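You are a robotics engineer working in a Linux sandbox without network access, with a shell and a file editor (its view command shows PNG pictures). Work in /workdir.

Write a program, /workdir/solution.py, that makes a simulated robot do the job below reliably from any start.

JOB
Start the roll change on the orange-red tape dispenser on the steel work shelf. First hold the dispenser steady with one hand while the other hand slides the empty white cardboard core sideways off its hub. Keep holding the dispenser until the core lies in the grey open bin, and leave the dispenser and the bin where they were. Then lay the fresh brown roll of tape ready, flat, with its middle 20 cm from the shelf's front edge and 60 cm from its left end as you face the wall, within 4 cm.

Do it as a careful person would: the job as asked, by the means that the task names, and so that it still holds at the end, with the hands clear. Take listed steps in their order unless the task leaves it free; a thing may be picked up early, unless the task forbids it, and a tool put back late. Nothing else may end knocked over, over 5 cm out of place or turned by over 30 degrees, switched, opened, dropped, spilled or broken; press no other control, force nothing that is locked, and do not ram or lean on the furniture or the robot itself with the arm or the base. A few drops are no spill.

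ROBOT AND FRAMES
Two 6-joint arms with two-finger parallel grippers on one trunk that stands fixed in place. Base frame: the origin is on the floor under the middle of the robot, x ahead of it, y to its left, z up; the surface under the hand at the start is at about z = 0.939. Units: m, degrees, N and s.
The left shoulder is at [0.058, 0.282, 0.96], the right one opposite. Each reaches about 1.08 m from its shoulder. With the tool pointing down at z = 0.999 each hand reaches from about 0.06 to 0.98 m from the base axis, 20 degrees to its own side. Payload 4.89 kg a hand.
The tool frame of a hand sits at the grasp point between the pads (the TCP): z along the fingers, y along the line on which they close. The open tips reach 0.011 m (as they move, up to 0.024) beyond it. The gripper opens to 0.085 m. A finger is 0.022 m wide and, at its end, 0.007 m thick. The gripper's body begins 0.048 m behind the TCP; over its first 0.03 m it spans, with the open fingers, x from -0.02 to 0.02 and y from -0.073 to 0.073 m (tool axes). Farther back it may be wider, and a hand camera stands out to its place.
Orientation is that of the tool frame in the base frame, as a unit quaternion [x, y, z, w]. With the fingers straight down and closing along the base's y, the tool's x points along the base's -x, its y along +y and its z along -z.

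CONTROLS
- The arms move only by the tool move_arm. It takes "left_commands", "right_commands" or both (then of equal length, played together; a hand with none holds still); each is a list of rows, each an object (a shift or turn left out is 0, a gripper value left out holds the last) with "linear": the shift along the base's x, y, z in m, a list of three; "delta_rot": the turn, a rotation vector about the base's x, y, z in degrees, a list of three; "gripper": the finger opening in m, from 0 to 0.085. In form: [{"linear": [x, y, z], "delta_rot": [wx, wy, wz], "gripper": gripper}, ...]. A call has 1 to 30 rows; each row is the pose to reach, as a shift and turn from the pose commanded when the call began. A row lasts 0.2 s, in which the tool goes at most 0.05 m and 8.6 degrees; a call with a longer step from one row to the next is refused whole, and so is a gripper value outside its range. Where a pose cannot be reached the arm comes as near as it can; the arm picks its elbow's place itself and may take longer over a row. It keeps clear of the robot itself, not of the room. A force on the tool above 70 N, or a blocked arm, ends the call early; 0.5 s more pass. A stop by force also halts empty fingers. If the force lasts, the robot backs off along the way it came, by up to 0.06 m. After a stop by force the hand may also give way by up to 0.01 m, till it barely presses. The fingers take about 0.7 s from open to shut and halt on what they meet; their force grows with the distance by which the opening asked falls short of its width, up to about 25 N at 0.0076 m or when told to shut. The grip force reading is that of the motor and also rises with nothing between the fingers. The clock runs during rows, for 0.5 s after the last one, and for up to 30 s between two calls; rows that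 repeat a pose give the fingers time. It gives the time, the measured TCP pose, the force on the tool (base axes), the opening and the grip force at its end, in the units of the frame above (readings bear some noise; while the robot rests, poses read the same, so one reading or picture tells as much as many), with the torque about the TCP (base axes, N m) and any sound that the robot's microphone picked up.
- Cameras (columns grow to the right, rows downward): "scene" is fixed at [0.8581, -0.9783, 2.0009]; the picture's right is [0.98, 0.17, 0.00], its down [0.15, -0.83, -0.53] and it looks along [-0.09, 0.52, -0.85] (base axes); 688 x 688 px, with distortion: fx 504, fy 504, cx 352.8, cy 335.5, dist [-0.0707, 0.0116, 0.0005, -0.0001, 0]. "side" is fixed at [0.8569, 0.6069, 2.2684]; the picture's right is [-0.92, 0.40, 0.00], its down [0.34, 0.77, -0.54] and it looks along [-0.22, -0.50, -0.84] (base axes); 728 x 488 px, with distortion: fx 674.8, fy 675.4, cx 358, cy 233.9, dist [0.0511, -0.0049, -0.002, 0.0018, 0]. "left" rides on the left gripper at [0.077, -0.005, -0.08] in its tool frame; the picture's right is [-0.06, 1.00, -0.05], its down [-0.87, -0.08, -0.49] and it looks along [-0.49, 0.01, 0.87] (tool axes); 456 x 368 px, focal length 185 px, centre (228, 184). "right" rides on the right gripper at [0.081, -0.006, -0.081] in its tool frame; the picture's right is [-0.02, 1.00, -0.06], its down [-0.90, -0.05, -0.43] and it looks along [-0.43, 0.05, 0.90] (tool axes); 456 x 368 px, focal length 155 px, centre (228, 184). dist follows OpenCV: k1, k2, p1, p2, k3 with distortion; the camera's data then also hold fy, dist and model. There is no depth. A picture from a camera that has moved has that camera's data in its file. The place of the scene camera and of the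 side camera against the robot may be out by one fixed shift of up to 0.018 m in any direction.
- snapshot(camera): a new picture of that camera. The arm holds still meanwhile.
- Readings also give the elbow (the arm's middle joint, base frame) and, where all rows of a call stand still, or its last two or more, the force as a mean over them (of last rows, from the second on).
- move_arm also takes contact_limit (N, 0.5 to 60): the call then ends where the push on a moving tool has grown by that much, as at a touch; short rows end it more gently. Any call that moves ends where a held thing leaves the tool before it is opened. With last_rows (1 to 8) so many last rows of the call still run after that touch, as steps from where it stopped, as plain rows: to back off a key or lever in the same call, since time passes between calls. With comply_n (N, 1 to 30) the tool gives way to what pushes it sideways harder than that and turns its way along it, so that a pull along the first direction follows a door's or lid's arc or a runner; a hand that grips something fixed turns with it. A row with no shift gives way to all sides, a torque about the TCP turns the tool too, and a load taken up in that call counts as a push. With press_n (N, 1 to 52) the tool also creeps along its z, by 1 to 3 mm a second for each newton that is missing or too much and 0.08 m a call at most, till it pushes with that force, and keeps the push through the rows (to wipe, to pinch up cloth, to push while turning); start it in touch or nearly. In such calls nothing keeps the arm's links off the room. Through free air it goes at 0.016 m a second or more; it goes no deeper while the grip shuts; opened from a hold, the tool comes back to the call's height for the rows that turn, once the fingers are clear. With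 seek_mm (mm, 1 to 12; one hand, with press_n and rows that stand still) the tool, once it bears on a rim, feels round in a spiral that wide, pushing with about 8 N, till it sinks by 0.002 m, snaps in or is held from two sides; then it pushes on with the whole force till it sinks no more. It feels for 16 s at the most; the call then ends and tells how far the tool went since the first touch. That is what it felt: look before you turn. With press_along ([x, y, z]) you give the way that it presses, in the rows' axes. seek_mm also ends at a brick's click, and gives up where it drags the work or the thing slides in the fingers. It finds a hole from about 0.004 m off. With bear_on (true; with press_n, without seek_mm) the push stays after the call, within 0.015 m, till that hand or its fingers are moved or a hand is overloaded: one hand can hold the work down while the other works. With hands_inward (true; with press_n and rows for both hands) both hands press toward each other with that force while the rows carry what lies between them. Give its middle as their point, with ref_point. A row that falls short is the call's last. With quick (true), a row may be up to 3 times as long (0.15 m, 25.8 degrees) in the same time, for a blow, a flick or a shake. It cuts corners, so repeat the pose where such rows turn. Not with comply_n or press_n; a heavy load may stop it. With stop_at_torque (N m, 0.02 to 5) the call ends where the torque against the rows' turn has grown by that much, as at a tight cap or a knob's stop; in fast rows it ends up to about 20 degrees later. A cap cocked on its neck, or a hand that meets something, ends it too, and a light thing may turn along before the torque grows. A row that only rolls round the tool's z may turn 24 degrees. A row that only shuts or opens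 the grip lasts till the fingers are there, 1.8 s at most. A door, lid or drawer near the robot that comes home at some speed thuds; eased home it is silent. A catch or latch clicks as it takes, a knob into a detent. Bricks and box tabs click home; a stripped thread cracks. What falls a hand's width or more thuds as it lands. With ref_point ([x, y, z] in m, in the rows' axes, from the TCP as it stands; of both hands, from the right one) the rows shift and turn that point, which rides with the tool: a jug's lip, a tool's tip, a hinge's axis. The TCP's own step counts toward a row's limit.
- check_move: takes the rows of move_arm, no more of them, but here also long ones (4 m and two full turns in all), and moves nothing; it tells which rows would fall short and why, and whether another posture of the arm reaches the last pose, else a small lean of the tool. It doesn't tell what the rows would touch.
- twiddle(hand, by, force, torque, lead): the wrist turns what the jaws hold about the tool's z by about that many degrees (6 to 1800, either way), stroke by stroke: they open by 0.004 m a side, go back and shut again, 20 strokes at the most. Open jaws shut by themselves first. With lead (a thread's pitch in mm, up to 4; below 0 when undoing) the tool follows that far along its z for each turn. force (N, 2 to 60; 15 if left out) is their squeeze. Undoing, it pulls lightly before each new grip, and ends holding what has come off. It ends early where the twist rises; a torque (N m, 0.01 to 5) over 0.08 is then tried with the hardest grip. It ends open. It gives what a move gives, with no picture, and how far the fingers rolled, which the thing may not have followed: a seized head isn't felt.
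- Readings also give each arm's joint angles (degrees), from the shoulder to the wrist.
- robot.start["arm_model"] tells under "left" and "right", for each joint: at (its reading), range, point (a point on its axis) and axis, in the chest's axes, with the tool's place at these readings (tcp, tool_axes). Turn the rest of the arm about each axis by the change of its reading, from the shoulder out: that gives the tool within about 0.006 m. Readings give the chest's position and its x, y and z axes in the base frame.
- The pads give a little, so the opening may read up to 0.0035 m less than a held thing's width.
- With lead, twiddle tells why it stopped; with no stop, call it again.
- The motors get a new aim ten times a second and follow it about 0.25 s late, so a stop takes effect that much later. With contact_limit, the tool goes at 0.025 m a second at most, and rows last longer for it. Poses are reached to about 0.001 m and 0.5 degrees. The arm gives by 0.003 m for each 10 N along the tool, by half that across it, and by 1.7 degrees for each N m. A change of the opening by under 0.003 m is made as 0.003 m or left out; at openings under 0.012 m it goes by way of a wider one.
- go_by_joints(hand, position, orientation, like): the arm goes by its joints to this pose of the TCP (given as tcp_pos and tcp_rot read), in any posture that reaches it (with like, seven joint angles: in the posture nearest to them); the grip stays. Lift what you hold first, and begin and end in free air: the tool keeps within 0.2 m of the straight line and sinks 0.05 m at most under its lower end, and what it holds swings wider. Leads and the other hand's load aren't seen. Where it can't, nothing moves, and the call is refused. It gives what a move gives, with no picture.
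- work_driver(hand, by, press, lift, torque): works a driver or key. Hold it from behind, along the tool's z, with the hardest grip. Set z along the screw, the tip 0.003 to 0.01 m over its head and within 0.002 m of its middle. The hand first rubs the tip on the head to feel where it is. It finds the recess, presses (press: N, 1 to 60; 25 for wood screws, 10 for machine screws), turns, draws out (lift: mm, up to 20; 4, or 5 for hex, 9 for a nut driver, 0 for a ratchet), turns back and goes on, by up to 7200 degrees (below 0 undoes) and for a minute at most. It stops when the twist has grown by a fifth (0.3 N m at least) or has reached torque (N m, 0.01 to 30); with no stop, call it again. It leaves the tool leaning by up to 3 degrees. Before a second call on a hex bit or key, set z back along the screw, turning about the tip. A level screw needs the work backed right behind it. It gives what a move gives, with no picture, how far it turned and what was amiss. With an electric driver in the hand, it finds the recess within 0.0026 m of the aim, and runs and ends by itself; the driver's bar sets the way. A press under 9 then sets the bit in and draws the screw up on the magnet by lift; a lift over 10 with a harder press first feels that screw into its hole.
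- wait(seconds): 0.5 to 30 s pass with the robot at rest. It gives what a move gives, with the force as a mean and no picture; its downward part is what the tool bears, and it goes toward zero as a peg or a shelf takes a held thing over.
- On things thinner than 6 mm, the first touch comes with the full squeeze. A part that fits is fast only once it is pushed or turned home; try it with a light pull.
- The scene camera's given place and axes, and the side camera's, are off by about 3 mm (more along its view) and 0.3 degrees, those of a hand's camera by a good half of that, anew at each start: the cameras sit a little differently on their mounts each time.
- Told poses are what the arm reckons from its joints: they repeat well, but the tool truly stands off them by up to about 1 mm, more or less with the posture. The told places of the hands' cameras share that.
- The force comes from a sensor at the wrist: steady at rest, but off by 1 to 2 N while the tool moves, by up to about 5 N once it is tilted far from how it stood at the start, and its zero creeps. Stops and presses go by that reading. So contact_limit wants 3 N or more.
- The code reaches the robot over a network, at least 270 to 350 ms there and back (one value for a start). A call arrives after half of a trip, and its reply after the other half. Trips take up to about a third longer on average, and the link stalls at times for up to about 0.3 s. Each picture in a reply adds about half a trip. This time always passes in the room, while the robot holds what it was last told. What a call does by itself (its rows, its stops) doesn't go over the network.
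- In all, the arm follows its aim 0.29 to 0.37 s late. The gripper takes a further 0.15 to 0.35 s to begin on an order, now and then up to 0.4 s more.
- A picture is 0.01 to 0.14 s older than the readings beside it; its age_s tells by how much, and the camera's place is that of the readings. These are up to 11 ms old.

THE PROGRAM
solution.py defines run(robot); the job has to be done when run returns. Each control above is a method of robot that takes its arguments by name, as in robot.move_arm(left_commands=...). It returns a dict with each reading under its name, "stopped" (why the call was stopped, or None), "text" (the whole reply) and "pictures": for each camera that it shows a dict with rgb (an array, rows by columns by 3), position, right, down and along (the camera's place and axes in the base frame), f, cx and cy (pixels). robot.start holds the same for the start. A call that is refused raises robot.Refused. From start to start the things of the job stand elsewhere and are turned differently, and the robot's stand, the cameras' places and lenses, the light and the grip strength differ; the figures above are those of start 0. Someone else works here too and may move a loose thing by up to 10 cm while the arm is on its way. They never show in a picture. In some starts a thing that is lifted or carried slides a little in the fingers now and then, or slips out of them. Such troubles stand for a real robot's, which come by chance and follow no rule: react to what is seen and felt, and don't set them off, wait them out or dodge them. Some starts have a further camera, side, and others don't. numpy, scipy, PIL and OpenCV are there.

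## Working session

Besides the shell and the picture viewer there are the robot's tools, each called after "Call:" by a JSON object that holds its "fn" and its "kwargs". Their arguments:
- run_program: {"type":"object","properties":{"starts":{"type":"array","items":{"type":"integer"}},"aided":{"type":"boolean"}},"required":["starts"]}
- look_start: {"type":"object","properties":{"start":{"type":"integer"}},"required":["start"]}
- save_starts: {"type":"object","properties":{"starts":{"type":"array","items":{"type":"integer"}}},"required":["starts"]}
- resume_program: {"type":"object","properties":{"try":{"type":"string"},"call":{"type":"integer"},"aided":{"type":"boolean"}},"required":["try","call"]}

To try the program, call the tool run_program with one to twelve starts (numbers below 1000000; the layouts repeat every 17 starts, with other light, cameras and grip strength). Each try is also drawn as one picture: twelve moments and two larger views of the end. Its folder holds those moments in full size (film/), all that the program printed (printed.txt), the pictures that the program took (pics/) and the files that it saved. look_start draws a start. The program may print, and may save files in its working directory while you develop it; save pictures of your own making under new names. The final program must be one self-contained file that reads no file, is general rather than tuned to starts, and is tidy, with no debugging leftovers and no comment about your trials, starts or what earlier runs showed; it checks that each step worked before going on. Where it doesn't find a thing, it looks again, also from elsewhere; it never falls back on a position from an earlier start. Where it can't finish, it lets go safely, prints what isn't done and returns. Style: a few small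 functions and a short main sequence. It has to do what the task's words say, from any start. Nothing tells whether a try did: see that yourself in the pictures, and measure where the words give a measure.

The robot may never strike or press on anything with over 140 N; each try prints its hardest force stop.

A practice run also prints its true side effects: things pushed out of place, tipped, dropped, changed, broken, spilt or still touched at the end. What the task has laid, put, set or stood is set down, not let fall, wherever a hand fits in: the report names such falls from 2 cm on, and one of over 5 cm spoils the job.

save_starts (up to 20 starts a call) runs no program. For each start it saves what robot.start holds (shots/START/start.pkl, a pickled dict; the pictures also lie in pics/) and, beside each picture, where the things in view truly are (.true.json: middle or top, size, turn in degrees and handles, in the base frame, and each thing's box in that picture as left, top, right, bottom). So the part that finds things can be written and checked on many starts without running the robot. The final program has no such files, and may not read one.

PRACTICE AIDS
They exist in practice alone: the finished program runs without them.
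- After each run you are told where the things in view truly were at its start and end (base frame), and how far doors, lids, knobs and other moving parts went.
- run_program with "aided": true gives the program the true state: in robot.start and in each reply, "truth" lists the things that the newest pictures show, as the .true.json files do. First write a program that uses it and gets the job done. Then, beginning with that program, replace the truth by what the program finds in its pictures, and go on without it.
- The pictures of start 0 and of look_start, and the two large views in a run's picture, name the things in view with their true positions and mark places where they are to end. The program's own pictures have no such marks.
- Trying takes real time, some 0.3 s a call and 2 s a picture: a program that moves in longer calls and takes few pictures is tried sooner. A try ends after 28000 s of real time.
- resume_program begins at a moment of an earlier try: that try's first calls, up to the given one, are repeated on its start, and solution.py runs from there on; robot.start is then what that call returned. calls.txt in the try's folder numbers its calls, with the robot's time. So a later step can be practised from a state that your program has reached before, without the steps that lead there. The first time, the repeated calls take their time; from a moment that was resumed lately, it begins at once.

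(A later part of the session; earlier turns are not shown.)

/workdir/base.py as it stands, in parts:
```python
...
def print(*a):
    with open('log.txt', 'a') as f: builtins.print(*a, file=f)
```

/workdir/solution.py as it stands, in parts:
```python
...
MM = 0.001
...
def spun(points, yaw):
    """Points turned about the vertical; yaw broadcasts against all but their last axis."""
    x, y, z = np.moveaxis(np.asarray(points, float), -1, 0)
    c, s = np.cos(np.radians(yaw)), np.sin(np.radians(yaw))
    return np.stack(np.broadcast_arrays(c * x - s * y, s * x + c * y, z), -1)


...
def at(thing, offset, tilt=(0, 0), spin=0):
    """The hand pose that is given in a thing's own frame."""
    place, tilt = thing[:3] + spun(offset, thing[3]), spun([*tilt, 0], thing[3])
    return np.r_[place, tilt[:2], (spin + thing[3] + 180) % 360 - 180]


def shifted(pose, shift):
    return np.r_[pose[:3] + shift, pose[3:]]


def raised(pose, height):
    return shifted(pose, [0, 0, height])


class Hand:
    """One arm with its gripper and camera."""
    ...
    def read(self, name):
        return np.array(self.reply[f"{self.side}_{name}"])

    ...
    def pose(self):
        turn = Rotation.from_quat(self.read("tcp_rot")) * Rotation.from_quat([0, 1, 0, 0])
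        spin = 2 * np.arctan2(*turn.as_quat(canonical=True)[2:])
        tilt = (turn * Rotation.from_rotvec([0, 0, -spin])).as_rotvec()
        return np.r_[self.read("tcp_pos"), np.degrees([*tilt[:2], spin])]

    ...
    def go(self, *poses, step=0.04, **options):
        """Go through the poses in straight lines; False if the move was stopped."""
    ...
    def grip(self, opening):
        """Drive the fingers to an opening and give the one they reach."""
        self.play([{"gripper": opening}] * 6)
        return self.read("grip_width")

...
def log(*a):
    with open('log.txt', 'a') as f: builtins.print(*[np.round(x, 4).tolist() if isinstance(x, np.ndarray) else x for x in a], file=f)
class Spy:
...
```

View /workdir/v/a.png

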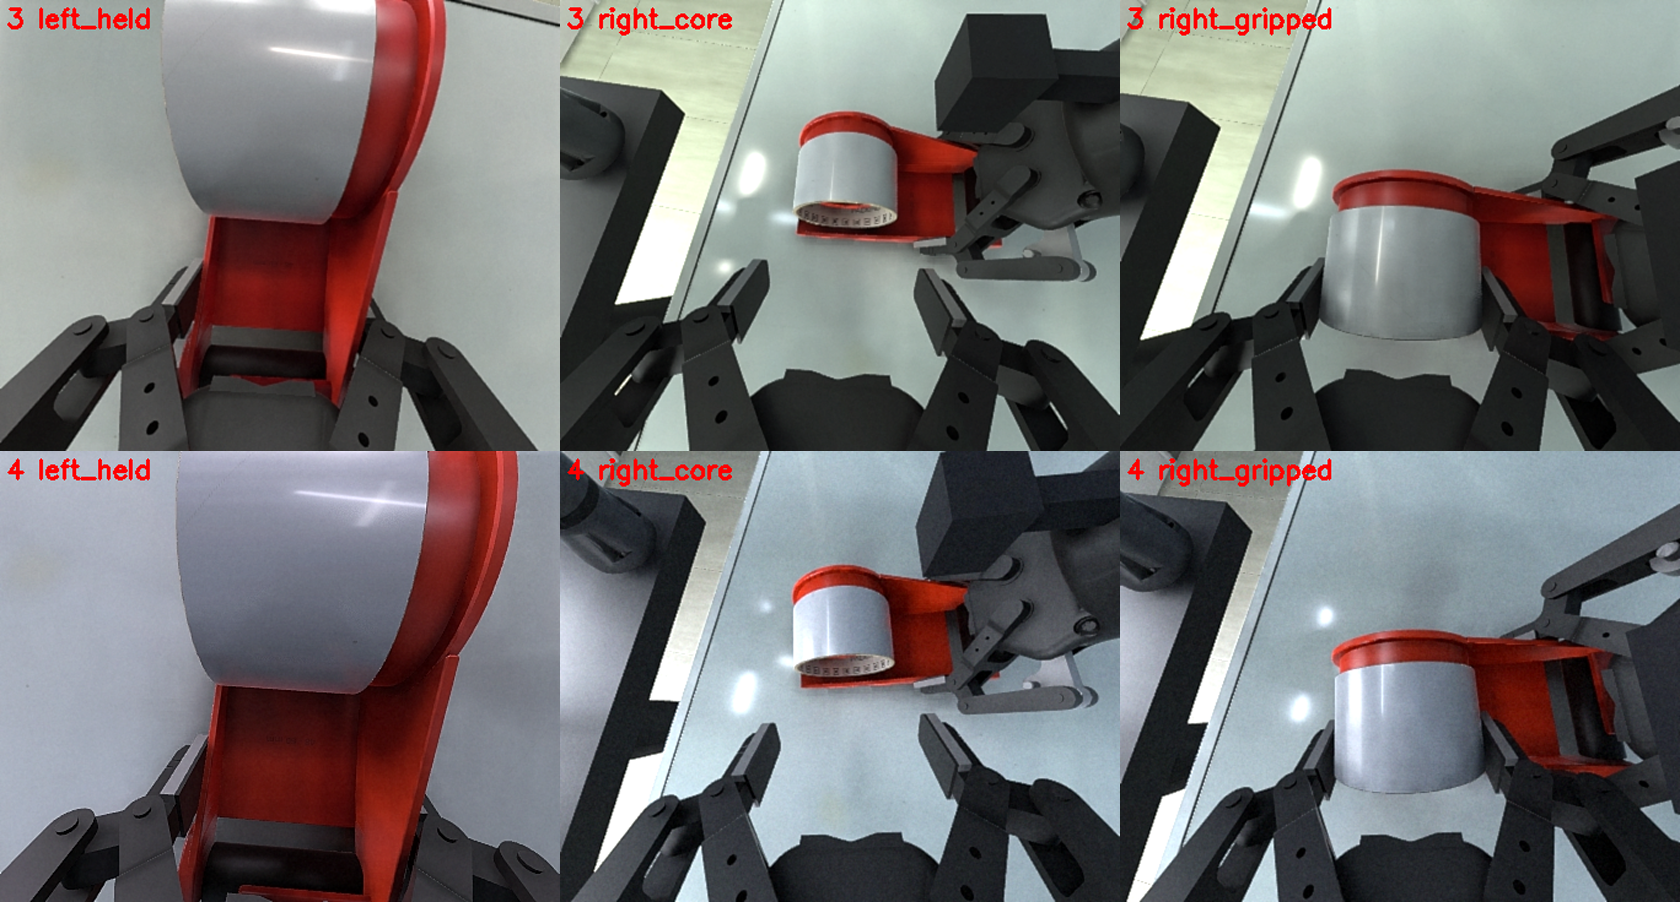

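```bash
cd /workdir && ls && ls runs && for f in head motion plan dev aided; do echo "#### $f"; cat src/$f.py; done
```

```text
base.py
cam.py
mont.py
p1.py
p2.py
pics
plan0.py
plan1.py
runs
shots
solution.py
src
start0
tab.py
tplan.py
v
vw.py
002_start15
003_start15
004_start1
004_start12
004_start15
004_start16
006_start15
006_start16
007_start0
007_start1
007_start2
007_start3
007_start4
007_start5
#### head
"""Take the empty core off the red tape dispenser, bin it, and lay the brown roll ready."""
import itertools

import cv2
import numpy as np
from scipy.optimize import differential_evolution
from scipy.spatial.transform import Rotation

MM = 0.001
OPEN = 0.085
#### motion


class Unfinished(Exception):
    """A step of the job could not be done."""


# ---------------------------------------------------------------- poses
# A thing's pose is (x, y, z of its foot, yaw). A hand's pose is (x, y, z, tilt x, tilt y, spin):
# fingers down, spun about the vertical, then tilted by a level rotation vector.

def spun(points, yaw):
    """Points turned about the vertical; yaw broadcasts against all but their last axis."""
    x, y, z = np.moveaxis(np.asarray(points, float), -1, 0)
    c, s = np.cos(np.radians(yaw)), np.sin(np.radians(yaw))
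    return np.stack(np.broadcast_arrays(c * x - s * y, s * x + c * y, z), -1)


def tool_axes(pose):
    angles = np.radians(pose[..., 3:]).reshape(-1, 3)
    turn = Rotation.from_rotvec(angles * [1, 1, 0]) * Rotation.from_rotvec(angles * [0, 0, 1])
    return turn.as_matrix().reshape(*pose.shape[:-1], 3, 3) * [-1, 1, -1]


def at(thing, offset, tilt=(0, 0), spin=0):
    """The hand pose that is given in a thing's own frame."""
    place, tilt = thing[:3] + spun(offset, thing[3]), spun([*tilt, 0], thing[3])
    return np.r_[place, tilt[:2], (spin + thing[3] + 180) % 360 - 180]


def shifted(pose, shift):
    return np.r_[pose[:3] + shift, pose[3:]]


def raised(pose, height):
    return shifted(pose, [0, 0, height])


class Hand:
    """One arm with its gripper and camera."""

    def __init__(self, robot, side):
        self.robot, self.side, self.reply = robot, side, robot.start

    def read(self, name):
        return np.array(self.reply[f"{self.side}_{name}"])

    @property
    def pose(self):
        turn = Rotation.from_quat(self.read("tcp_rot")) * Rotation.from_quat([0, 1, 0, 0])
        spin = 2 * np.arctan2(*turn.as_quat(canonical=True)[2:])
        tilt = (turn * Rotation.from_rotvec([0, 0, -spin])).as_rotvec()
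        return np.r_[self.read("tcp_pos"), np.degrees([*tilt[:2], spin])]

    def play(self, rows, **options):
        self.reply = self.robot.move_arm(**{f"{self.side}_commands": rows}, **options)
        return not self.reply["stopped"]

    def go(self, *poses, step=0.04, **options):
        """Go through the poses in straight lines; False if the move was stopped."""
        path = [self.pose]
        for pose in poses:
            way = pose - path[-1]
            count = int(max(np.linalg.norm(way[:3]) / step, np.linalg.norm(way[3:]) / 6)) + 1
            path += list(np.linspace(path[-1], pose, count + 1)[1:])
        for first in range(0, len(path) - 1, 30):
            part = np.array(path[first:first + 31])
            turns = Rotation.from_matrix(tool_axes(part[1:]) @ tool_axes(part[0]).T)
            rows = [{"linear": shift.tolist(), "delta_rot": turn.tolist()}
                    for shift, turn in zip(part[1:, :3] - part[0, :3], turns.as_rotvec(degrees=True))]
            if not self.play(rows, **options):
                return False
        return True

    def grip(self, opening):
        """Drive the fingers to an opening and give the one they reach."""
        self.play([{"gripper": opening}] * 6)
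        return self.read("grip_width")

    def look(self):
        return self.robot.snapshot(camera=self.side)["pictures"][self.side]
#### plan


# ---------------------------------------------------------------- fitting the hand into the bin

BIN_HALF, BIN_HEIGHT, BIN_FLOOR = np.array([0.072, 0.114]), 0.125, 0.004
CORE_RADIUS, HALF_WIDTH = 0.041, 0.024

# Balls (x, y, z, radius; tool frame) round the fingers, the body, the camera and the plug box.
HAND_BALLS = MM * np.array(
    [(0, side * y, z, r) for side in (-1, 1)
     for y, z, r in [(47, 0, 12), (58, -35, 15), (62, -50, 15), (58, -70, 17), (50, -88, 17)]]
    + [(0, 0, z, 41) for z in range(-105, -230, -30)] + [(0, 0, -242, 58)]
    + [(85, 0, -95, 25), (57, 0, -117, 14)]
    + [(-45, y, z, 16) for y in (-9, 9) for z in (-92, -115)])


def overreach(poses):
    """How far poses lie beyond what the right arm's elbow and wrist allow; 0 if within."""
    axes = tool_axes(poses)
    wrist = poses[..., :3] - 0.242 * axes[..., 2] - [0.06, -0.42, 0.96]
    x, y = wrist[..., 0], wrist[..., 1]
    across = spun([0, 1, 0], np.degrees(np.arctan2(y, x) - np.arcsin(0.133 / np.hypot(x, y))))
    ahead = np.cross(axes[..., 2], across)
    ahead /= np.linalg.norm(ahead, axis=-1, keepdims=True)
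    stretch = np.linalg.norm(wrist - 0.1 * ahead - 0.133 * across, axis=-1)
    roll = np.arctan2((across * axes[..., 0]).sum(-1), (across * axes[..., 1]).sum(-1))
    return np.maximum(stretch - 0.811, 0) + MM * np.maximum(np.degrees(abs(roll)) - 165, 0)


def bin_gaps(points, bin_pose):
    """How far points lie inside the bin's walls (below 0: outside), and above its rim."""
    local = spun(points - bin_pose[:3], -bin_pose[3])
    beyond = abs(local[..., :2]) - BIN_HALF
    inside = -np.minimum(beyond.max(-1), 0) - np.linalg.norm(np.maximum(beyond, 0), axis=-1)
    return inside, np.maximum(local[..., 2] - BIN_HEIGHT, 0)


def way_into_bin(bin_pose, rims):
    """Hand poses over and in the bin that leave most room; rims: the held core, tool frame."""
    def ends(q):
        down = np.c_[bin_pose[:3] + spun(q[:3].T, bin_pose[3]), q[3:6].T]
        down[:, 2] += BIN_FLOOR - (tool_axes(down)[:, 2] @ rims.T).min(1)
        return down + np.c_[q[6:8].T, np.full(len(down), 0.15), q[8:].T, np.zeros(len(down))], down

    def room(q):
        path = np.linspace(*ends(q), 6)
        points = path[..., None, :3] + np.r_[HAND_BALLS[:, :3], rims] @ tool_axes(path).swapaxes(-1, -2)
        inside, above = bin_gaps(points, bin_pose)
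        n = len(HAND_BALLS)
        hand = np.minimum(np.hypot(inside, above), rear - points[..., 0])[..., :n] - HAND_BALLS[:, 3]
        core = np.where(above > 0, np.hypot(np.maximum(inside, 0), above), inside)[..., n:]
        return (np.minimum(hand.min(-1), core.min(-1)).clip(max=0.02) - 3 * overreach(path)).min(0)

    rear = bin_pose[0] + abs(spun([1, 0, 0], -bin_pose[3])[:2]) @ BIN_HALF + 0.015
    bounds = [(-0.045, 0.045), (-0.085, 0.085), (0, 1e-4), (-15, 45), (-55, 25), None,
              (-0.1, 0.1), (-0.1, 0.1), (-20, 20), (-20, 20)]
    results = []
    for bounds[5] in [(-150, -50), (-50, 50), (50, 160)]:
        results.append(differential_evolution(lambda q: -room(q), bounds, popsize=8, maxiter=120, seed=0,
                                              polish=False, vectorized=True, updating="deferred"))
    best = min(results, key=lambda result: result.fun)
    over, down = ends(best.x[:, None])
    return over[0], down[0], -best.fun
#### dev


import pickle, builtins
def log(*a):
    with open('log.txt', 'a') as f: builtins.print(*[np.round(x, 4).tolist() if isinstance(x, np.ndarray) else x for x in a], file=f)
class Spy:
    def __init__(s, robot):
        s.r = robot; s.start = robot.start; s.Refused = robot.Refused; s.T = {}; s.n = 0; s.calls = 0; s.last = robot.start; s.note(robot.start); s.tag = ''
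        for c, p in robot.start['pictures'].items(): s.keep(c, p)
    def note(s, r):
        for t in r.get('truth') or []:
            n = t['name']; c = t.get('centre') or t.get('top')
            if n == 'roll of packing tape' and (t['yaw'] > 95 and t['yaw'] < 125 and c[1] < -0.35): continue
            if n == 'core bin': c = [c[0], c[1], c[2] - (0.0625 if 'centre' in t else 0.004)]
            elif n in ('roll of packing tape', 'tape dispenser'): c = [c[0], c[1], c[2] - 0.0238]
            if 'yaw' in t: s.T[n.replace('roll of packing tape', 'roll').split()[-1]] = np.r_[c, t['yaw'] + (90 if 'disp' in n or 'shelf' in n else 0)]
            if n == 'empty tape core': s.T['coretilt'] = np.array(t['tilt'])
        return r
    def keep(s, c, p):
        q = dict(p); q['rgb'] = cv2.imencode('.png', p['rgb'])[1]
        pickle.dump(dict(p=q, T=dict(s.T), r={k: v for k, v in s.last.items() if k.startswith(('left_', 'right_'))}), open(f's{s.n:02d}_{c}_{s.tag}.pkl', 'wb')); s.n += 1
    def snapshot(s, camera):
        s.calls += 1; r = s.note(s.r.snapshot(camera=camera)); log(s.calls, 'snap', s.n, camera); s.keep(camera, r['pictures'][camera]); return r
    def move_arm(s, **k):
        s.calls += 1; h = 'left' if 'left_commands' in k else 'right'; rows = k[h + '_commands']
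        want = np.array(s.last[h + '_tcp_pos']) + rows[-1].get('linear', 0)
        r = s.last = s.note(s.r.move_arm(**k))
        log(s.calls, h[0], r['time_s'], len(rows), r[h + '_tcp_pos'], 'e', np.round((r[h + '_tcp_pos'] - want) * 1000, 1), 'F', r[h + '_ft_force'], 'w', r[h + '_grip_width'], r[h + '_grip_force'], r['stopped'] or '', {a: v for a, v in r.items() if 'sound' in a or 'hear' in a} or '')
        return r
    def __getattr__(s, n):
        s.calls += 1; return getattr(s.r, n)
#### aided
def job(robot):
    robot = Spy(robot); T = robot.T
    L, R = Hand(robot, 'left'), Hand(robot, 'right')
    def look(h, tag): robot.tag = tag; h.look()
    L.go(np.array([0.56, 0.24, 1.25, 0, 0, 0.])); look(L, 'surveyA')
    L.go(np.array([0.72, 0.22, 1.19, 10, 0, 0.])); look(L, 'surveyB')
    R.go(np.array([0.72, -0.36, 1.24, 0, -15, 0.])); look(R, 'surveyA')
    R.go(np.array([0.76, -0.08, 1.24, 0, -15, 0.])); look(R, 'surveyB')
    for k in range(3):
        D = T['dispenser']
        L.go(at(D, [0.055, 0, 0.11], (0, 10))); look(L, 'disp')
        if np.linalg.norm((D - T['dispenser'])[:2]) < 0.004: break
        log('MOVED disp', D, T['dispenser'])
    hold = at(D, [0.034, 0, 0.020], (0, 24))
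    L.go(raised(hold, 0.06)); look(L, 'disp2'); L.go(hold, contact_limit=5); L.grip(0); look(L, 'held')
    take = at(D, [-0.045, -0.015, 0.047], (35, 0), -90)
    R.go(at(D, [-0.045, -0.2, 0.2], (20, 0), -90), at(D, [-0.045, -0.08, 0.09], (35, 0), -90)); look(R, 'core')
    R.go(raised(take, 0.035)); look(R, 'core2'); R.go(take, contact_limit=6); R.grip(0.078); R.grip(0.078); look(R, 'gripped')
    a = np.arange(12) * np.pi / 6
    rims = (T['core'][:3] + spun([(0.041 * np.cos(t), s * 0.024, 0.041 * np.sin(t)) for s in (-1, 1) for t in a], D[3]) - R.pose[:3]) @ tool_axes(R.pose)
    up = shifted(take, spun([0.001, 0, 0.011], D[3])); R.go(up, step=0.004)
    for d in (0.02, 0.035, 0.07): R.go(shifted(up, spun([0, -d, 0], D[3])), contact_limit=12)
    look(R, 'off'); look(L, 'off')
    R.go(at(D, [-0.03, -0.2, 0.21], (20, 0), -90))
    for k in range(3):
        B = T['bin']; over, down, room = way_into_bin(B, rims); log('plan', over, down, room)
        R.go(over); look(R, 'overbin')
        if np.linalg.norm((B - T['bin'])[:2]) < 0.004: break
        log('MOVED bin', B, T['bin'])
    R.go(down + (down - over) * 0.05, contact_limit=3); look(R, 'inbin'); log('core', T['core'], T['coretilt'])
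    R.grip(OPEN); R.go(over, step=0.02); look(R, 'binned'); log('core', T['core'], T['coretilt'], 'bin', B, T['bin'])
    L.grip(OPEN); L.go(raised(hold, 0.08), step=0.02); L.go(at(D, [0, 0, 0.28]))
    z = D[2]
    R.go(np.array([0.6, -0.2, z + 0.28, 0, 0, 0])); look(R, 'roll')
    S = T['shelf']; goal = np.r_[S[:3] + spun([0.08, 0.43, 0], S[3]), 0]
    for k in range(3):
        P = T['roll'] * [1, 1, 1, 0]
        R.go(at(P, [-0.02, -0.03, 0.12], (0, 0), -70)); look(R, 'roll2')
        if np.linalg.norm((P - T['roll'])[:2]) < 0.004: break
        log('MOVED roll', P, T['roll'])
    pick = at(P, [-0.0455, 0, 0.04], (0, 0), -90); put = at(goal, [-0.0455, 0, 0.04], (0, 0), -90)
    R.go(raised(pick, 0.045)); R.grip(0.045); R.go(pick, contact_limit=5); R.grip(0)
    R.go(raised(pick, 0.04), step=0.015); R.go(raised(put, 0.04), step=0.025); look(R, 'carried'); R.go(raised(put, -0.005), contact_limit=4); R.grip(0.045)
    R.go(raised(put, 0.06), step=0.02); R.grip(OPEN); R.go(raised(put, 0.15)); look(R, 'laid'); log('roll', T['roll'], goal)

def run(robot):
    try: job(robot)
    except Exception:
        import traceback; log('CRASH', traceback.format_exc()); print('CRASH, see log.txt')
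```

```bash
cd /workdir && cat src/aided2.py; for f in mont cam vw tplan; do echo "#### $f"; cat $f.py; done; cat start0/pics/000_right.json; ls shots/0 shots/0/pics
```

```text
def job(robot):
    robot = Spy(robot); T = robot.T
    L, R = Hand(robot, 'left'), Hand(robot, 'right')
    def look(h, tag): robot.tag = tag; h.look()
    L.go(np.array([0.56, 0.24, 1.25, 0, 0, 0.])); look(L, 'surveyA')
    L.go(np.array([0.72, 0.22, 1.19, 10, 0, 0.])); look(L, 'surveyB')
    R.go(np.array([0.72, -0.36, 1.24, 0, -15, 0.])); look(R, 'surveyA')
    R.go(np.array([0.76, -0.08, 1.24, 0, -15, 0.])); look(R, 'surveyB')
    for k in range(3):
        D = T['dispenser']
        L.go(at(D, [0.055, 0, 0.11], (0, 10))); look(L, 'disp')
        if np.linalg.norm((D - T['dispenser'])[:2]) < 0.004: break
        log('MOVED disp', D, T['dispenser'])
    hold = at(D, [0.034, 0, 0.020], (0, 24))
    L.go(raised(hold, 0.06)); look(L, 'disp2'); L.go(hold, contact_limit=5); L.grip(0); look(L, 'held')
    take = at(D, [-0.045, -0.015, 0.047], (35, 0), -90)
    R.go(at(D, [-0.045, -0.2, 0.2], (20, 0), -90), at(D, [-0.045, -0.08, 0.09], (35, 0), -90)); look(R, 'core')
    R.go(raised(take, 0.035)); look(R, 'core2'); R.go(take, contact_limit=6); R.grip(0.078); R.grip(0.078); look(R, 'gripped')
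    a = np.arange(12) * np.pi / 6
    rims = (T['core'][:3] + spun([(0.041 * np.cos(t), s * 0.024, 0.041 * np.sin(t)) for s in (-1, 1) for t in a], D[3]) - R.pose[:3]) @ tool_axes(R.pose)
    up = shifted(take, spun([0.001, 0, 0.011], D[3])); R.go(up, step=0.004)
    for d in (0.02, 0.035, 0.07): R.go(shifted(up, spun([0, -d, 0], D[3])), contact_limit=12)
    look(R, 'off'); look(L, 'off')
    for w in (0.0745,0.071,0.0675,0.064,0.06): log('ask',w); R.grip(w)
    return
    R.go(at(D, [-0.03, -0.2, 0.21], (20, 0), -90))
    for k in range(3):
        B = T['bin']; over, down, room = way_into_bin(B, rims); log('plan', over, down, room)
        R.go(over); look(R, 'overbin')
        if np.linalg.norm((B - T['bin'])[:2]) < 0.004: break
        log('MOVED bin', B, T['bin'])
    R.go(down + (down - over) * 0.05, contact_limit=3); look(R, 'inbin'); log('core', T['core'], T['coretilt'])
    R.grip(OPEN); R.go(over, step=0.02); look(R, 'binned'); log('core', T['core'], T['coretilt'], 'bin', B, T['bin'])
    L.grip(OPEN); L.go(raised(hold, 0.08), step=0.02); L.go(at(D, [0, 0, 0.28]))
    z = D[2]
    R.go(np.array([0.6, -0.2, z + 0.28, 0, 0, 0])); look(R, 'roll')
    S = T['shelf']; goal = np.r_[S[:3] + spun([0.08, 0.43, 0], S[3]), 0]
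    for k in range(3):
        P = T['roll'] * [1, 1, 1, 0]
        R.go(at(P, [-0.02, -0.03, 0.12], (0, 0), -70)); look(R, 'roll2')
        if np.linalg.norm((P - T['roll'])[:2]) < 0.004: break
        log('MOVED roll', P, T['roll'])
    pick = at(P, [-0.0455, 0, 0.04], (0, 0), -90); put = at(goal, [-0.0455, 0, 0.04], (0, 0), -90)
    R.go(raised(pick, 0.045)); R.grip(0.045); R.go(pick, contact_limit=5); R.grip(0)
    R.go(raised(pick, 0.04), step=0.015); R.go(raised(put, 0.04), step=0.025); look(R, 'carried'); R.go(raised(put, -0.005), contact_limit=4); R.grip(0.045)
    R.go(raised(put, 0.06), step=0.02); R.grip(OPEN); R.go(raised(put, 0.15)); look(R, 'laid'); log('roll', T['roll'], goal)

def run(robot):
    try: job(robot)
    except Exception:
        import traceback; log('CRASH', traceback.format_exc()); print('CRASH, see log.txt')
#### mont
import cv2,numpy as np
def mont(ims,cols,w=None):
    if w: ims=[cv2.resize(i,(w,int(i.shape[0]*w/i.shape[1])),interpolation=cv2.INTER_AREA if w<i.shape[1] else cv2.INTER_CUBIC) for i in ims]
    H=max(i.shape[0] for i in ims);W=max(i.shape[1] for i in ims)
    rows=(len(ims)+cols-1)//cols
    o=np.zeros((rows*H,cols*W,3),np.uint8)
    for k,i in enumerate(ims): o[k//cols*H:k//cols*H+i.shape[0],k%cols*W:k%cols*W+i.shape[1]]=i
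    return o
def lab(i,t):
    i=i.copy();cv2.putText(i,str(t),(5,22),0,0.7,(0,0,255),2);return i
#### cam
import numpy as np,cv2,json,pickle,glob
def proj(p,X):
    X=np.asarray(X,float);d=X-np.array(p['position'])
    z=d@np.array(p['along']);x=d@np.array(p['right'])/z;y=d@np.array(p['down'])/z
    if 'dist' in p:
        k1,k2,p1,p2,k3=p['dist'];r=x*x+y*y;g=1+k1*r+k2*r*r+k3*r**3
        x,y=x*g+2*p1*x*y+p2*(r+2*x*x),y*g+p1*(r+2*y*y)+2*p2*x*y
    return np.stack([p['f']*x+p['cx'],p.get('fy',p['f'])*y+p['cy']],-1)
def load(i):
    s=pickle.load(open(f'shots/{i}/start.pkl','rb'));T={}
    for f in glob.glob(f'shots/{i}/pics/*.true.json'):
        for t in json.load(open(f))['things']:
            if t['name']=='roll of packing tape' and t['centre'][0]>0.72: continue
            T[t['name']]=t
    return s,T
def pic(f):
    p=json.load(open(f[:-4]+'.json'))
    for k in ('position','right','down','along','dist'):
        if k in p: p[k]=np.array(p[k],float)
    p['rgb']=cv2.imread(f)[:,:,::-1].copy();return p
def rect(p,o,a,b,ra,rb,res=0.00025,gain=1.5,grid=0.01):
    A=np.arange(*ra,res);B=np.arange(rb[1],rb[0],-res)
    X=o+A[None,:,None]*a+B[:,None,None]*b
    uv=proj(p,X).astype(np.float32)
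    im=cv2.remap(p['rgb'][:,:,::-1],uv[...,0],uv[...,1],cv2.INTER_CUBIC)
    im=np.clip(im*float(gain),0,255).astype(np.uint8)
    for x in np.arange(np.ceil(ra[0]/grid),ra[1]/grid):
        c=int(round((x*grid-ra[0])/res))
        for y in np.arange(np.ceil(rb[0]/grid),rb[1]/grid):
            r=int(round((rb[1]-y*grid)/res));cv2.circle(im,(c,r),1,(0,255,0),-1)
            if y%2==0:cv2.putText(im,str(int(y*grid*1000)),(0,r+4),0,0.35,(0,255,255),1)
        if x%2==0:cv2.putText(im,str(int(round(x*grid*1000))),(c-10,12),0,0.35,(0,255,255),1)
    return im
#### vw
import sys,glob
from mont import *
d=sorted(glob.glob('runs/*'))[-1] if sys.argv[1]=='-' else glob.glob('runs/'+sys.argv[1]+'*')[0]
keys=sys.argv[2].split(',');cols=int(sys.argv[3]);w=int(sys.argv[4])
fs=[f for f in sorted(glob.glob(d+'/pics/*.png')) if '000_' not in f and any(k in f.split('/')[-1] for k in keys)]
cv2.imwrite('v/a.png',mont([lab(np.clip(cv2.imread(f)*1.3,0,255).astype(np.uint8),f.split('/')[-1][:-4]) for f in fs],cols,w))
#### tplan
from solution import *
import time
D=np.array([.58,.27,.939,0]);take = at(D, [-0.045, -0.015, 0.047], (35, 0), -90)
a = np.arange(12) * np.pi / 6
rims = (D[:3]+[-.045,-.004,.044] + spun([(0.041 * np.cos(t), s * 0.024, 0.041 * np.sin(t)) for s in (-1, 1) for t in a], D[3]) - take[:3]) @ tool_axes(take)
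for b,y in [((.917,.027),38),((.95,-.033),-103),((.988,-.227),148),((.72,-.35),-53),((.96,0),20)]:
    t=time.time();o,d,r=way_into_bin(np.r_[b,.939,y],rims);print(np.round(o,2),np.round(d,2),round(r,4),round(time.time()-t,1))
{"position": [0.46, -0.151, 1.2475], "right": [0.0246, 0.9977, 0.0628], "down": [0.9037, -0.049, 0.4253], "along": [0.4275, 0.0463, -0.9028], "f": 154.9, "cx": 228.0, "cy": 184.0, "age_s": 0.134}shots/0:
pics
start.pkl

shots/0/pics:
000_left.json
000_left.png
000_left.true.json
000_right.json
000_right.png
000_right.true.json
000_scene.json
000_scene.png
000_scene.true.json
000_side.json
000_side.png
000_side.true.json
```

```bash
cd /workdir && for s in 0 3 4; do echo == $s; cut -c1-190 runs/007_start$s/log.txt | grep -v snap | sed -n 5,24p; done; cat runs/007_start0/printed.txt | tail -20; ls runs/007_start0
```

```text
== 0
9 l 13.0 5 [0.6313, 0.2762, 1.0493] e [-0.6, -0.1, 0.5] F [-0.2, 0.6, 0.5] w 0.0851 0.1  
11 l 15.1 3 [0.6117, 0.275, 1.0193] e [0.7, -0.2, 0.1] F [0.0, 0.4, 0.7] w 0.0851 0.0  
13 l 18.9 2 [0.6113, 0.2751, 0.9588] e [0.3, -0.1, -0.4] F [0.3, 0.3, 1.2] w 0.0851 0.0  
14 l 21.4 1 [0.6112, 0.2756, 0.959] e [-0.1, 0.5, 0.2] F [-0.5, -0.8, 3.4] w 0.0792 24.4  
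16 r 27.1 21 [0.535, 0.193, 1.0299] e [0.1, 0.4, -0.1] F [-0.1, 0.9, -1.3] w 0.0851 0.1  
18 r 29.1 2 [0.5328, 0.2573, 1.0213] e [0.2, -0.1, 0.1] F [0.6, 0.8, -0.8] w 0.0851 0.1  
20 r 32.1 1 [0.5329, 0.2571, 0.9861] e [0.3, -0.3, -0.1] F [0.3, 0.9, -0.4] w 0.0851 0.0  
21 r 34.7 1 [0.5327, 0.257, 0.9863] e [-0.2, -0.1, 0.2] F [0.5, 1.5, -0.7] w 0.0848 0.2  
23 r 36.7 3 [0.5329, 0.258, 0.9951] e [-0.7, 0.5, -2.1] F [-2.1, -0.3, -5.0] w 0.0812 3.4  
24 r 38.6 1 [0.5339, 0.2377, 0.9982] e [-0.3, 0.2, 1.0] F [-2.4, 1.5, -2.2] w 0.0808 3.0  
25 r 40.3 1 [0.5356, 0.2221, 0.9983] e [0.8, -0.4, 1.1] F [0.4, 1.1, -1.0] w 0.0812 3.9  
26 r 42.7 1 [0.5357, 0.1877, 0.997] e [-0.3, 0.2, -0.2] F [0.0, 1.4, -1.3] w 0.0812 3.7  
29 r 45.8 5 [0.5543, 0.0726, 1.1489] e [0.3, -0.5, -0.3] F [0.4, 0.5, -1.1] w 0.0805 2.6  
== 3
9 l 14.2 6 [0.6565, 0.3503, 1.041] e [0.3, 0.1, 0.0] F [-0.4, 0.0, 0.1] w 0.0852 0.0  
11 l 16.5 3 [0.6361, 0.3475, 1.0114] e [0.3, -0.1, 0.2] F [-1.6, -0.3, -1.0] w 0.0852 0.0  
13 l 20.6 2 [0.6359, 0.3477, 0.951] e [0.1, 0.1, -0.2] F [-1.1, -0.2, -0.6] w 0.0852 0.0  
14 l 23.0 1 [0.6358, 0.3479, 0.9517] e [-0.1, 0.2, 0.7] F [-2.7, -0.8, 4.6] w 0.0792 80.6  
16 r 28.9 20 [0.5657, 0.2597, 1.0214] e [0.2, -0.1, 0.2] F [1.3, 0.0, -1.4] w 0.0852 0.2  
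18 r 31.0 2 [0.5589, 0.3248, 1.0134] e [0.1, 0.4, 0.2] F [1.6, 0.1, -0.9] w 0.0852 0.1  
20 r 34.1 1 [0.5581, 0.3245, 0.9783] e [-0.7, 0.1, 0.1] F [0.5, 0.3, -0.4] w 0.0852 0.1  
21 r 35.9 1 [0.558, 0.3244, 0.9786] e [-0.1, -0.1, 0.3] F [1.1, 0.6, -0.2] w 0.0816 82.0  
23 r 38.2 3 [0.5597, 0.3248, 0.985] e [-0.1, 0.3, -4.2] F [-0.6, -0.1, -11.9] w 0.0816 81.8  
24 r 40.0 1 [0.5604, 0.315, 0.9898] e [-1.5, 10.4, 0.6] F [1.4, -0.3, -0.3] w 0.0831 0.1 stopped in row 1 (right hand): the force on the tool changed by as much as was asked; the commanded p
25 r 42.0 1 [0.5608, 0.304, 0.9871] e [-2.7, 14.3, -2.1] F [-0.5, 0.8, -0.6] w 0.0801 5.9 stopped in row 1 (right hand): the force on the tool changed by as much as was asked; the commanded 
26 r 43.6 2 [0.5605, 0.2998, 0.9871] e [-6.6, 44.9, -2.1] F [-0.9, 0.4, -0.3] w 0.0801 6.3 stopped in row 1 (right hand): the force on the tool changed by as much as was asked; the commanded
29 r 47.0 6 [0.5949, 0.1418, 1.1411] e [1.8, -0.2, -0.1] F [1.0, -0.2, -1.2] w 0.0801 5.2  
== 4
9 l 12.3 4 [0.6723, 0.2362, 1.0436] e [0.1, 0.3, 0.2] F [0.4, 0.4, 0.1] w 0.085 0.0  
11 l 14.3 3 [0.6521, 0.2311, 1.013] e [-0.0, -0.5, -0.2] F [1.4, -0.5, -0.7] w 0.085 0.1  
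13 l 18.2 2 [0.6519, 0.2313, 0.953] e [-0.2, -0.3, -0.2] F [0.8, -0.2, -0.8] w 0.085 0.0  
14 l 20.6 1 [0.652, 0.2313, 0.9533] e [0.1, 0.0, 0.3] F [1.6, -0.4, -0.8] w 0.0792 65.7  
16 r 25.9 19 [0.5921, 0.1353, 1.0231] e [-0.8, -0.1, -0.4] F [0.6, -1.0, -0.3] w 0.085 0.1  
18 r 27.7 2 [0.5788, 0.1997, 1.0161] e [0.3, 0.4, 0.9] F [0.6, -1.5, -0.8] w 0.085 0.1  
20 r 30.6 1 [0.5791, 0.1994, 0.9805] e [0.6, 0.1, 0.3] F [0.3, -1.1, -0.4] w 0.085 0.0  
21 r 32.2 1 [0.5782, 0.1991, 0.9803] e [-0.9, -0.3, -0.2] F [-1.0, -2.0, -0.2] w 0.0792 46.7  
23 r 33.6 3 [0.5791, 0.1995, 0.9814] e [-0.4, 0.0, -9.8] F [-1.8, -1.6, -1.8] w 0.0803 2.6 stopped in row 1 (right hand): the held thing left the tool; the commanded pose is now the measured
24 r 35.4 1 [0.583, 0.1814, 0.9897] e [-1.0, 1.4, -1.5] F [-1.0, 3.2, -4.2] w 0.08 0.6  
25 r 37.0 1 [0.5881, 0.1641, 0.9924] e [0.7, -1.3, 1.2] F [0.3, -1.1, -0.7] w 0.08 0.0  
26 r 39.3 1 [0.595, 0.1311, 0.9915] e [-0.2, -0.2, 0.3] F [0.2, -0.9, -0.7] w 0.08 0.0  
29 r 42.4 5 [0.635, 0.022, 1.1433] e [0.2, -0.4, 0.1] F [0.1, -0.7, -0.8] w 0.08 0.1  
                                     ~~~~~~~~~~~~^^^^^^^^^
  File "solution.py", line 149, in way_into_bin
    results.append(differential_evolution(lambda q: -room(q), bounds, popsize=8, maxiter=120, seed=0,
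                   ~~~~~~~~~~~~~~~~~~~~~~^^^^^^^^^^^^^^^^^^^^^^^^^^^^^^^^^^^^^^^^^^^^^^^^^^^^^^^^^^^^
                                          polish=False, vectorized=True, updating="deferred"))
                                          ^^^^^^^^^^^^^^^^^^^^^^^^^^^^^^^^^^^^^^^^^^^^^^^^^^^
    return fun(*args, **kwargs)
    ret = solver.solve()
    self._calculate_population_energies(
    ~~~~~~~~~~~~~~~~~~~~~~~~~~~~~~~~~~~^
        self.population[self.feasible]))
        ^^^^^^^^^^^^^^^^^^^^^^^^^^^^^^^
    raise RuntimeError(
    ...<2 lines>...
    ) from e
RuntimeError: The map-like callable must be of the form f(func, iterable), returning a sequence of numbers the same length as 'iterable'
calls.txt
film
film.png
log.txt
pics
printed.txt
s00_scene_.pkl
s01_right_.pkl
s02_left_.pkl
s03_side_.pkl
s04_left_surveyA.pkl
s05_left_surveyB.pkl
s06_right_surveyA.pkl
s07_right_surveyB.pkl
s08_left_disp.pkl
s09_left_disp2.pkl
s10_left_held.pkl
s11_right_core.pkl
s12_right_core2.pkl
s13_right_gripped.pkl
s14_right_off.pkl
s15_left_off.pkl
solution.py
```

```bash
cd /workdir && cat > src/exp1.py <<'EOF'
def job(robot):
    robot = Spy(robot); T = robot.T
    L, R = Hand(robot, 'left'), Hand(robot, 'right')
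    def look(h, tag): robot.tag = tag; h.look()
    for k in range(3):
        D = T['dispenser']
        L.go(at(D, [0.055, 0, 0.11], (0, 10))); look(L, 'disp')
        if np.linalg.norm((D - T['dispenser'])[:2]) < 0.004: break
    for u, lean in [(34,24),(34,16),(34,8),(26,24),(26,32),(42,14)]:
        L.go(at(D, [u*MM, 0, 0.05], (0, lean)))
        L.go(at(D, [u*MM, 0, 0.008], (0, lean)), step=0.002, contact_limit=3)
        log('RESULT', u, lean, (L.pose[2]-D[2])/MM, L.read('ft_force'), L.read('ft_torque'))
        L.go(at(D, [u*MM, 0, 0.05], (0, lean)))
    hold = at(D, [0.034, 0, 0.025], (0, 22))
    L.go(raised(hold, 0.03)); L.go(hold, contact_limit=5); L.grip(0); look(L, 'held')
    D = T['dispenser']
    take = at(D, [-0.045, -0.015, 0.047], (35, 0), -90)
    R.go(at(D, [-0.045, -0.2, 0.2], (20, 0), -90), at(D, [-0.045, -0.08, 0.09], (35, 0), -90))
    R.go(raised(take, 0.035)); R.go(take, contact_limit=6); R.grip(0.078); R.grip(0.078)
    up = shifted(take, spun([0.001, 0, 0.011], D[3])); R.go(up, step=0.004)
    for d in (0.02, 0.035, 0.07): R.go(shifted(up, spun([0, -d, 0], D[3])), contact_limit=12)
    for w in (0.0745,0.071,0.0675,0.064,0.06): log('ask',w); R.grip(w); R.grip(w)

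def run(robot):
    try: job(robot)
    except Exception:
        import traceback; log('CRASH', traceback.format_exc()); print('CRASH, see log.txt')
EOF
cat src/{head,motion,plan,dev,exp1}.py > solution.py
```

```text
(no output)
```

Call:
{"fn": "run_program", "kwargs": {"starts": [0,3,4], "aided": true}}

```text
start 0: the program ran to its end; ended at 100 s after 43 calls; force stops 0; side effects: dispenser right is still touched; core is still touched; picture: runs/008_start0/film.png
truly, at the start (base frame, m): tape dispenser middle [0.577, 0.274, 0.963], turned -88.0 degrees; empty tape core middle [0.532, 0.268, 0.983], turned 2.0 degrees; core bin top [0.917, 0.027, 0.943], turned 38.0 degrees; roll of packing tape middle [0.604, -0.109, 0.963], turned -69.0 degrees; front work shelf top [0.569, -0.39, 0.939], turned -84.0 degrees; right hub arm middle [0.552, 0.289, 0.984], turned to -0.0 degrees (shut 0.0, open 42.0); right tape roller middle [0.66, 0.277, 0.955], turned to 0.0 degrees (shut 0.0, open 360.0); roll of packing tape middle [0.802, -0.421, 0.963], turned 116.0 degrees
truly, at the end (base frame, m): tape dispenser middle [0.575, 0.274, 0.963], turned -88.0 degrees; empty tape core middle [0.533, 0.199, 0.994], turned 0.0 degrees; core bin top [0.917, 0.027, 0.943], turned 38.0 degrees; roll of packing tape middle [0.604, -0.109, 0.963], turned -69.0 degrees; front work shelf top [0.569, -0.39, 0.939], turned -84.0 degrees; right tape roller middle [0.658, 0.276, 0.955], turned to 0.0 degrees (shut 0.0, open 360.0); right hub arm middle [0.55, 0.289, 0.984], turned to -0.0 degrees (shut 0.0, open 42.0); core bin middle [0.917, 0.027, 1.002], turned 38.0 degrees
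truly, parts that move: right hub arm turns from 0 (shut) to 42 (open) degrees: -0 at the start, -0 to 4.6 on the way, -0 at the end; right tape roller turns from 0 (shut) to 360 (open) degrees: 0 at the start, 0 to 0 on the way, 0 at the end

start 3: the program ran to its end; ended at 102 s after 43 calls; force stops 0; side effects: core broken; dispenser right is still touched; core is still touched; picture: runs/008_start3/film.png
truly, at the start (base frame, m): tape dispenser middle [0.602, 0.344, 0.955], turned -84.0 degrees; empty tape core middle [0.557, 0.335, 0.976], turned 6.0 degrees; roll of packing tape middle [0.521, -0.232, 0.955], turned -97.0 degrees; front work shelf top [0.526, -0.308, 0.932], turned -91.0 degrees; right hub arm middle [0.576, 0.357, 0.976], turned to -0.0 degrees (shut 0.0, open 42.0); right tape roller middle [0.684, 0.353, 0.948], turned to 0.0 degrees (shut 0.0, open 360.0); tape end middle [0.526, -0.283, 0.955], turned to 0.0 degrees (shut 0.0, open 110.0); tape end middle [0.572, -0.243, 0.955], turned to -0.0 degrees (shut 0.0, open 110.0); tape end middle [0.547, -0.277, 0.955], turned to -0.0 degrees (shut 0.0, open 110.0); tape end middle [0.563, -0.263, 0.955], turned to -0.0 degrees (shut 0.0, open 110.0)
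truly, at the end (base frame, m): tape dispenser middle [0.602, 0.344, 0.955], turned -84.0 degrees; empty tape core middle [0.566, 0.269, 0.982], turned 6.0 degrees; roll of packing tape middle [0.521, -0.232, 0.955], turned -97.0 degrees; front work shelf top [0.526, -0.308, 0.932], turned -91.0 degrees; right tape roller middle [0.684, 0.352, 0.948], turned to -0.0 degrees (shut 0.0, open 360.0); right hub arm middle [0.575, 0.357, 0.976], turned to -0.0 degrees (shut 0.0, open 42.0)
truly, parts that move: right hub arm turns from 0 (shut) to 42 (open) degrees: -0 at the start, -0 to 4.6 on the way, -0 at the end; right tape roller turns from 0 (shut) to 360 (open) degrees: 0 at the start, 0 to 0 on the way, -0 at the end; tape end turns from 0 (shut) to 110 (open) degrees: 0 at the start, 0 to 0 on the way, 0 at the end; tape end turns from 0 (shut) to 110 (open) degrees: -0 at the start, -0 to -0 on the way, -0 at the end; tape end turns from 0 (shut) to 110 (open) degrees: -0 at the start, -0 to -0 on the way, -0 at the end; tape end turns from 0 (shut) to 110 (open) degrees: -0 at the start, -0 to -0 on the way, -0 at the end

start 4: the program ran to its end; ended at 97 s after 43 calls; force stops 0; side effects: dispenser right is still touched; core is still touched; picture: runs/008_start4/film.png
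truly, at the start (base frame, m): tape dispenser middle [0.619, 0.224, 0.957], turned -77.0 degrees; empty tape core middle [0.575, 0.21, 0.977], turned 13.0 degrees; core bin top [0.796, -0.272, 0.937], turned -150.0 degrees; roll of packing tape middle [0.511, -0.171, 0.957], turned -85.0 degrees; front work shelf top [0.521, -0.442, 0.933], turned -92.0 degrees; right hub arm middle [0.591, 0.234, 0.978], turned to -0.0 degrees (shut 0.0, open 42.0); right tape roller middle [0.699, 0.243, 0.949], turned to 0.0 degrees (shut 0.0, open 360.0); tape end middle [0.635, -0.472, 0.957], turned to 0.0 degrees (shut 0.0, open 110.0); core bin middle [0.796, -0.272, 0.995], turned -150.0 degrees; tape end middle [0.627, -0.513, 0.957], turned to 0.0 degrees (shut 0.0, open 110.0); roll of packing tape middle [0.677, -0.502, 0.957], turned 108.0 degrees
truly, at the end (base frame, m): tape dispenser middle [0.617, 0.224, 0.957], turned -78.0 degrees; empty tape core middle [0.589, 0.145, 0.982], turned 12.0 degrees; core bin top [0.796, -0.272, 0.937], turned -150.0 degrees; roll of packing tape middle [0.511, -0.171, 0.957], turned -85.0 degrees; front work shelf top [0.521, -0.442, 0.933], turned -92.0 degrees; right tape roller middle [0.698, 0.242, 0.949], turned to 0.1 degrees (shut 0.0, open 360.0); right hub arm middle [0.589, 0.234, 0.978], turned to -0.0 degrees (shut 0.0, open 42.0)
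truly, parts that move: right hub arm turns from 0 (shut) to 42 (open) degrees: -0 at the start, -0 to 4.8 on the way, -0 at the end; right tape roller turns from 0 (shut) to 360 (open) degrees: 0 at the start, 0 to 0.1 on the way, 0.1 at the end; tape end turns from 0 (shut) to 110 (open) degrees: 0 at the start, 0 to 0 on the way, 0 at the end; tape end turns from 0 (shut) to 110 (open) degrees: 0 at the start, 0 to 0 on the way, 0 at the end
```

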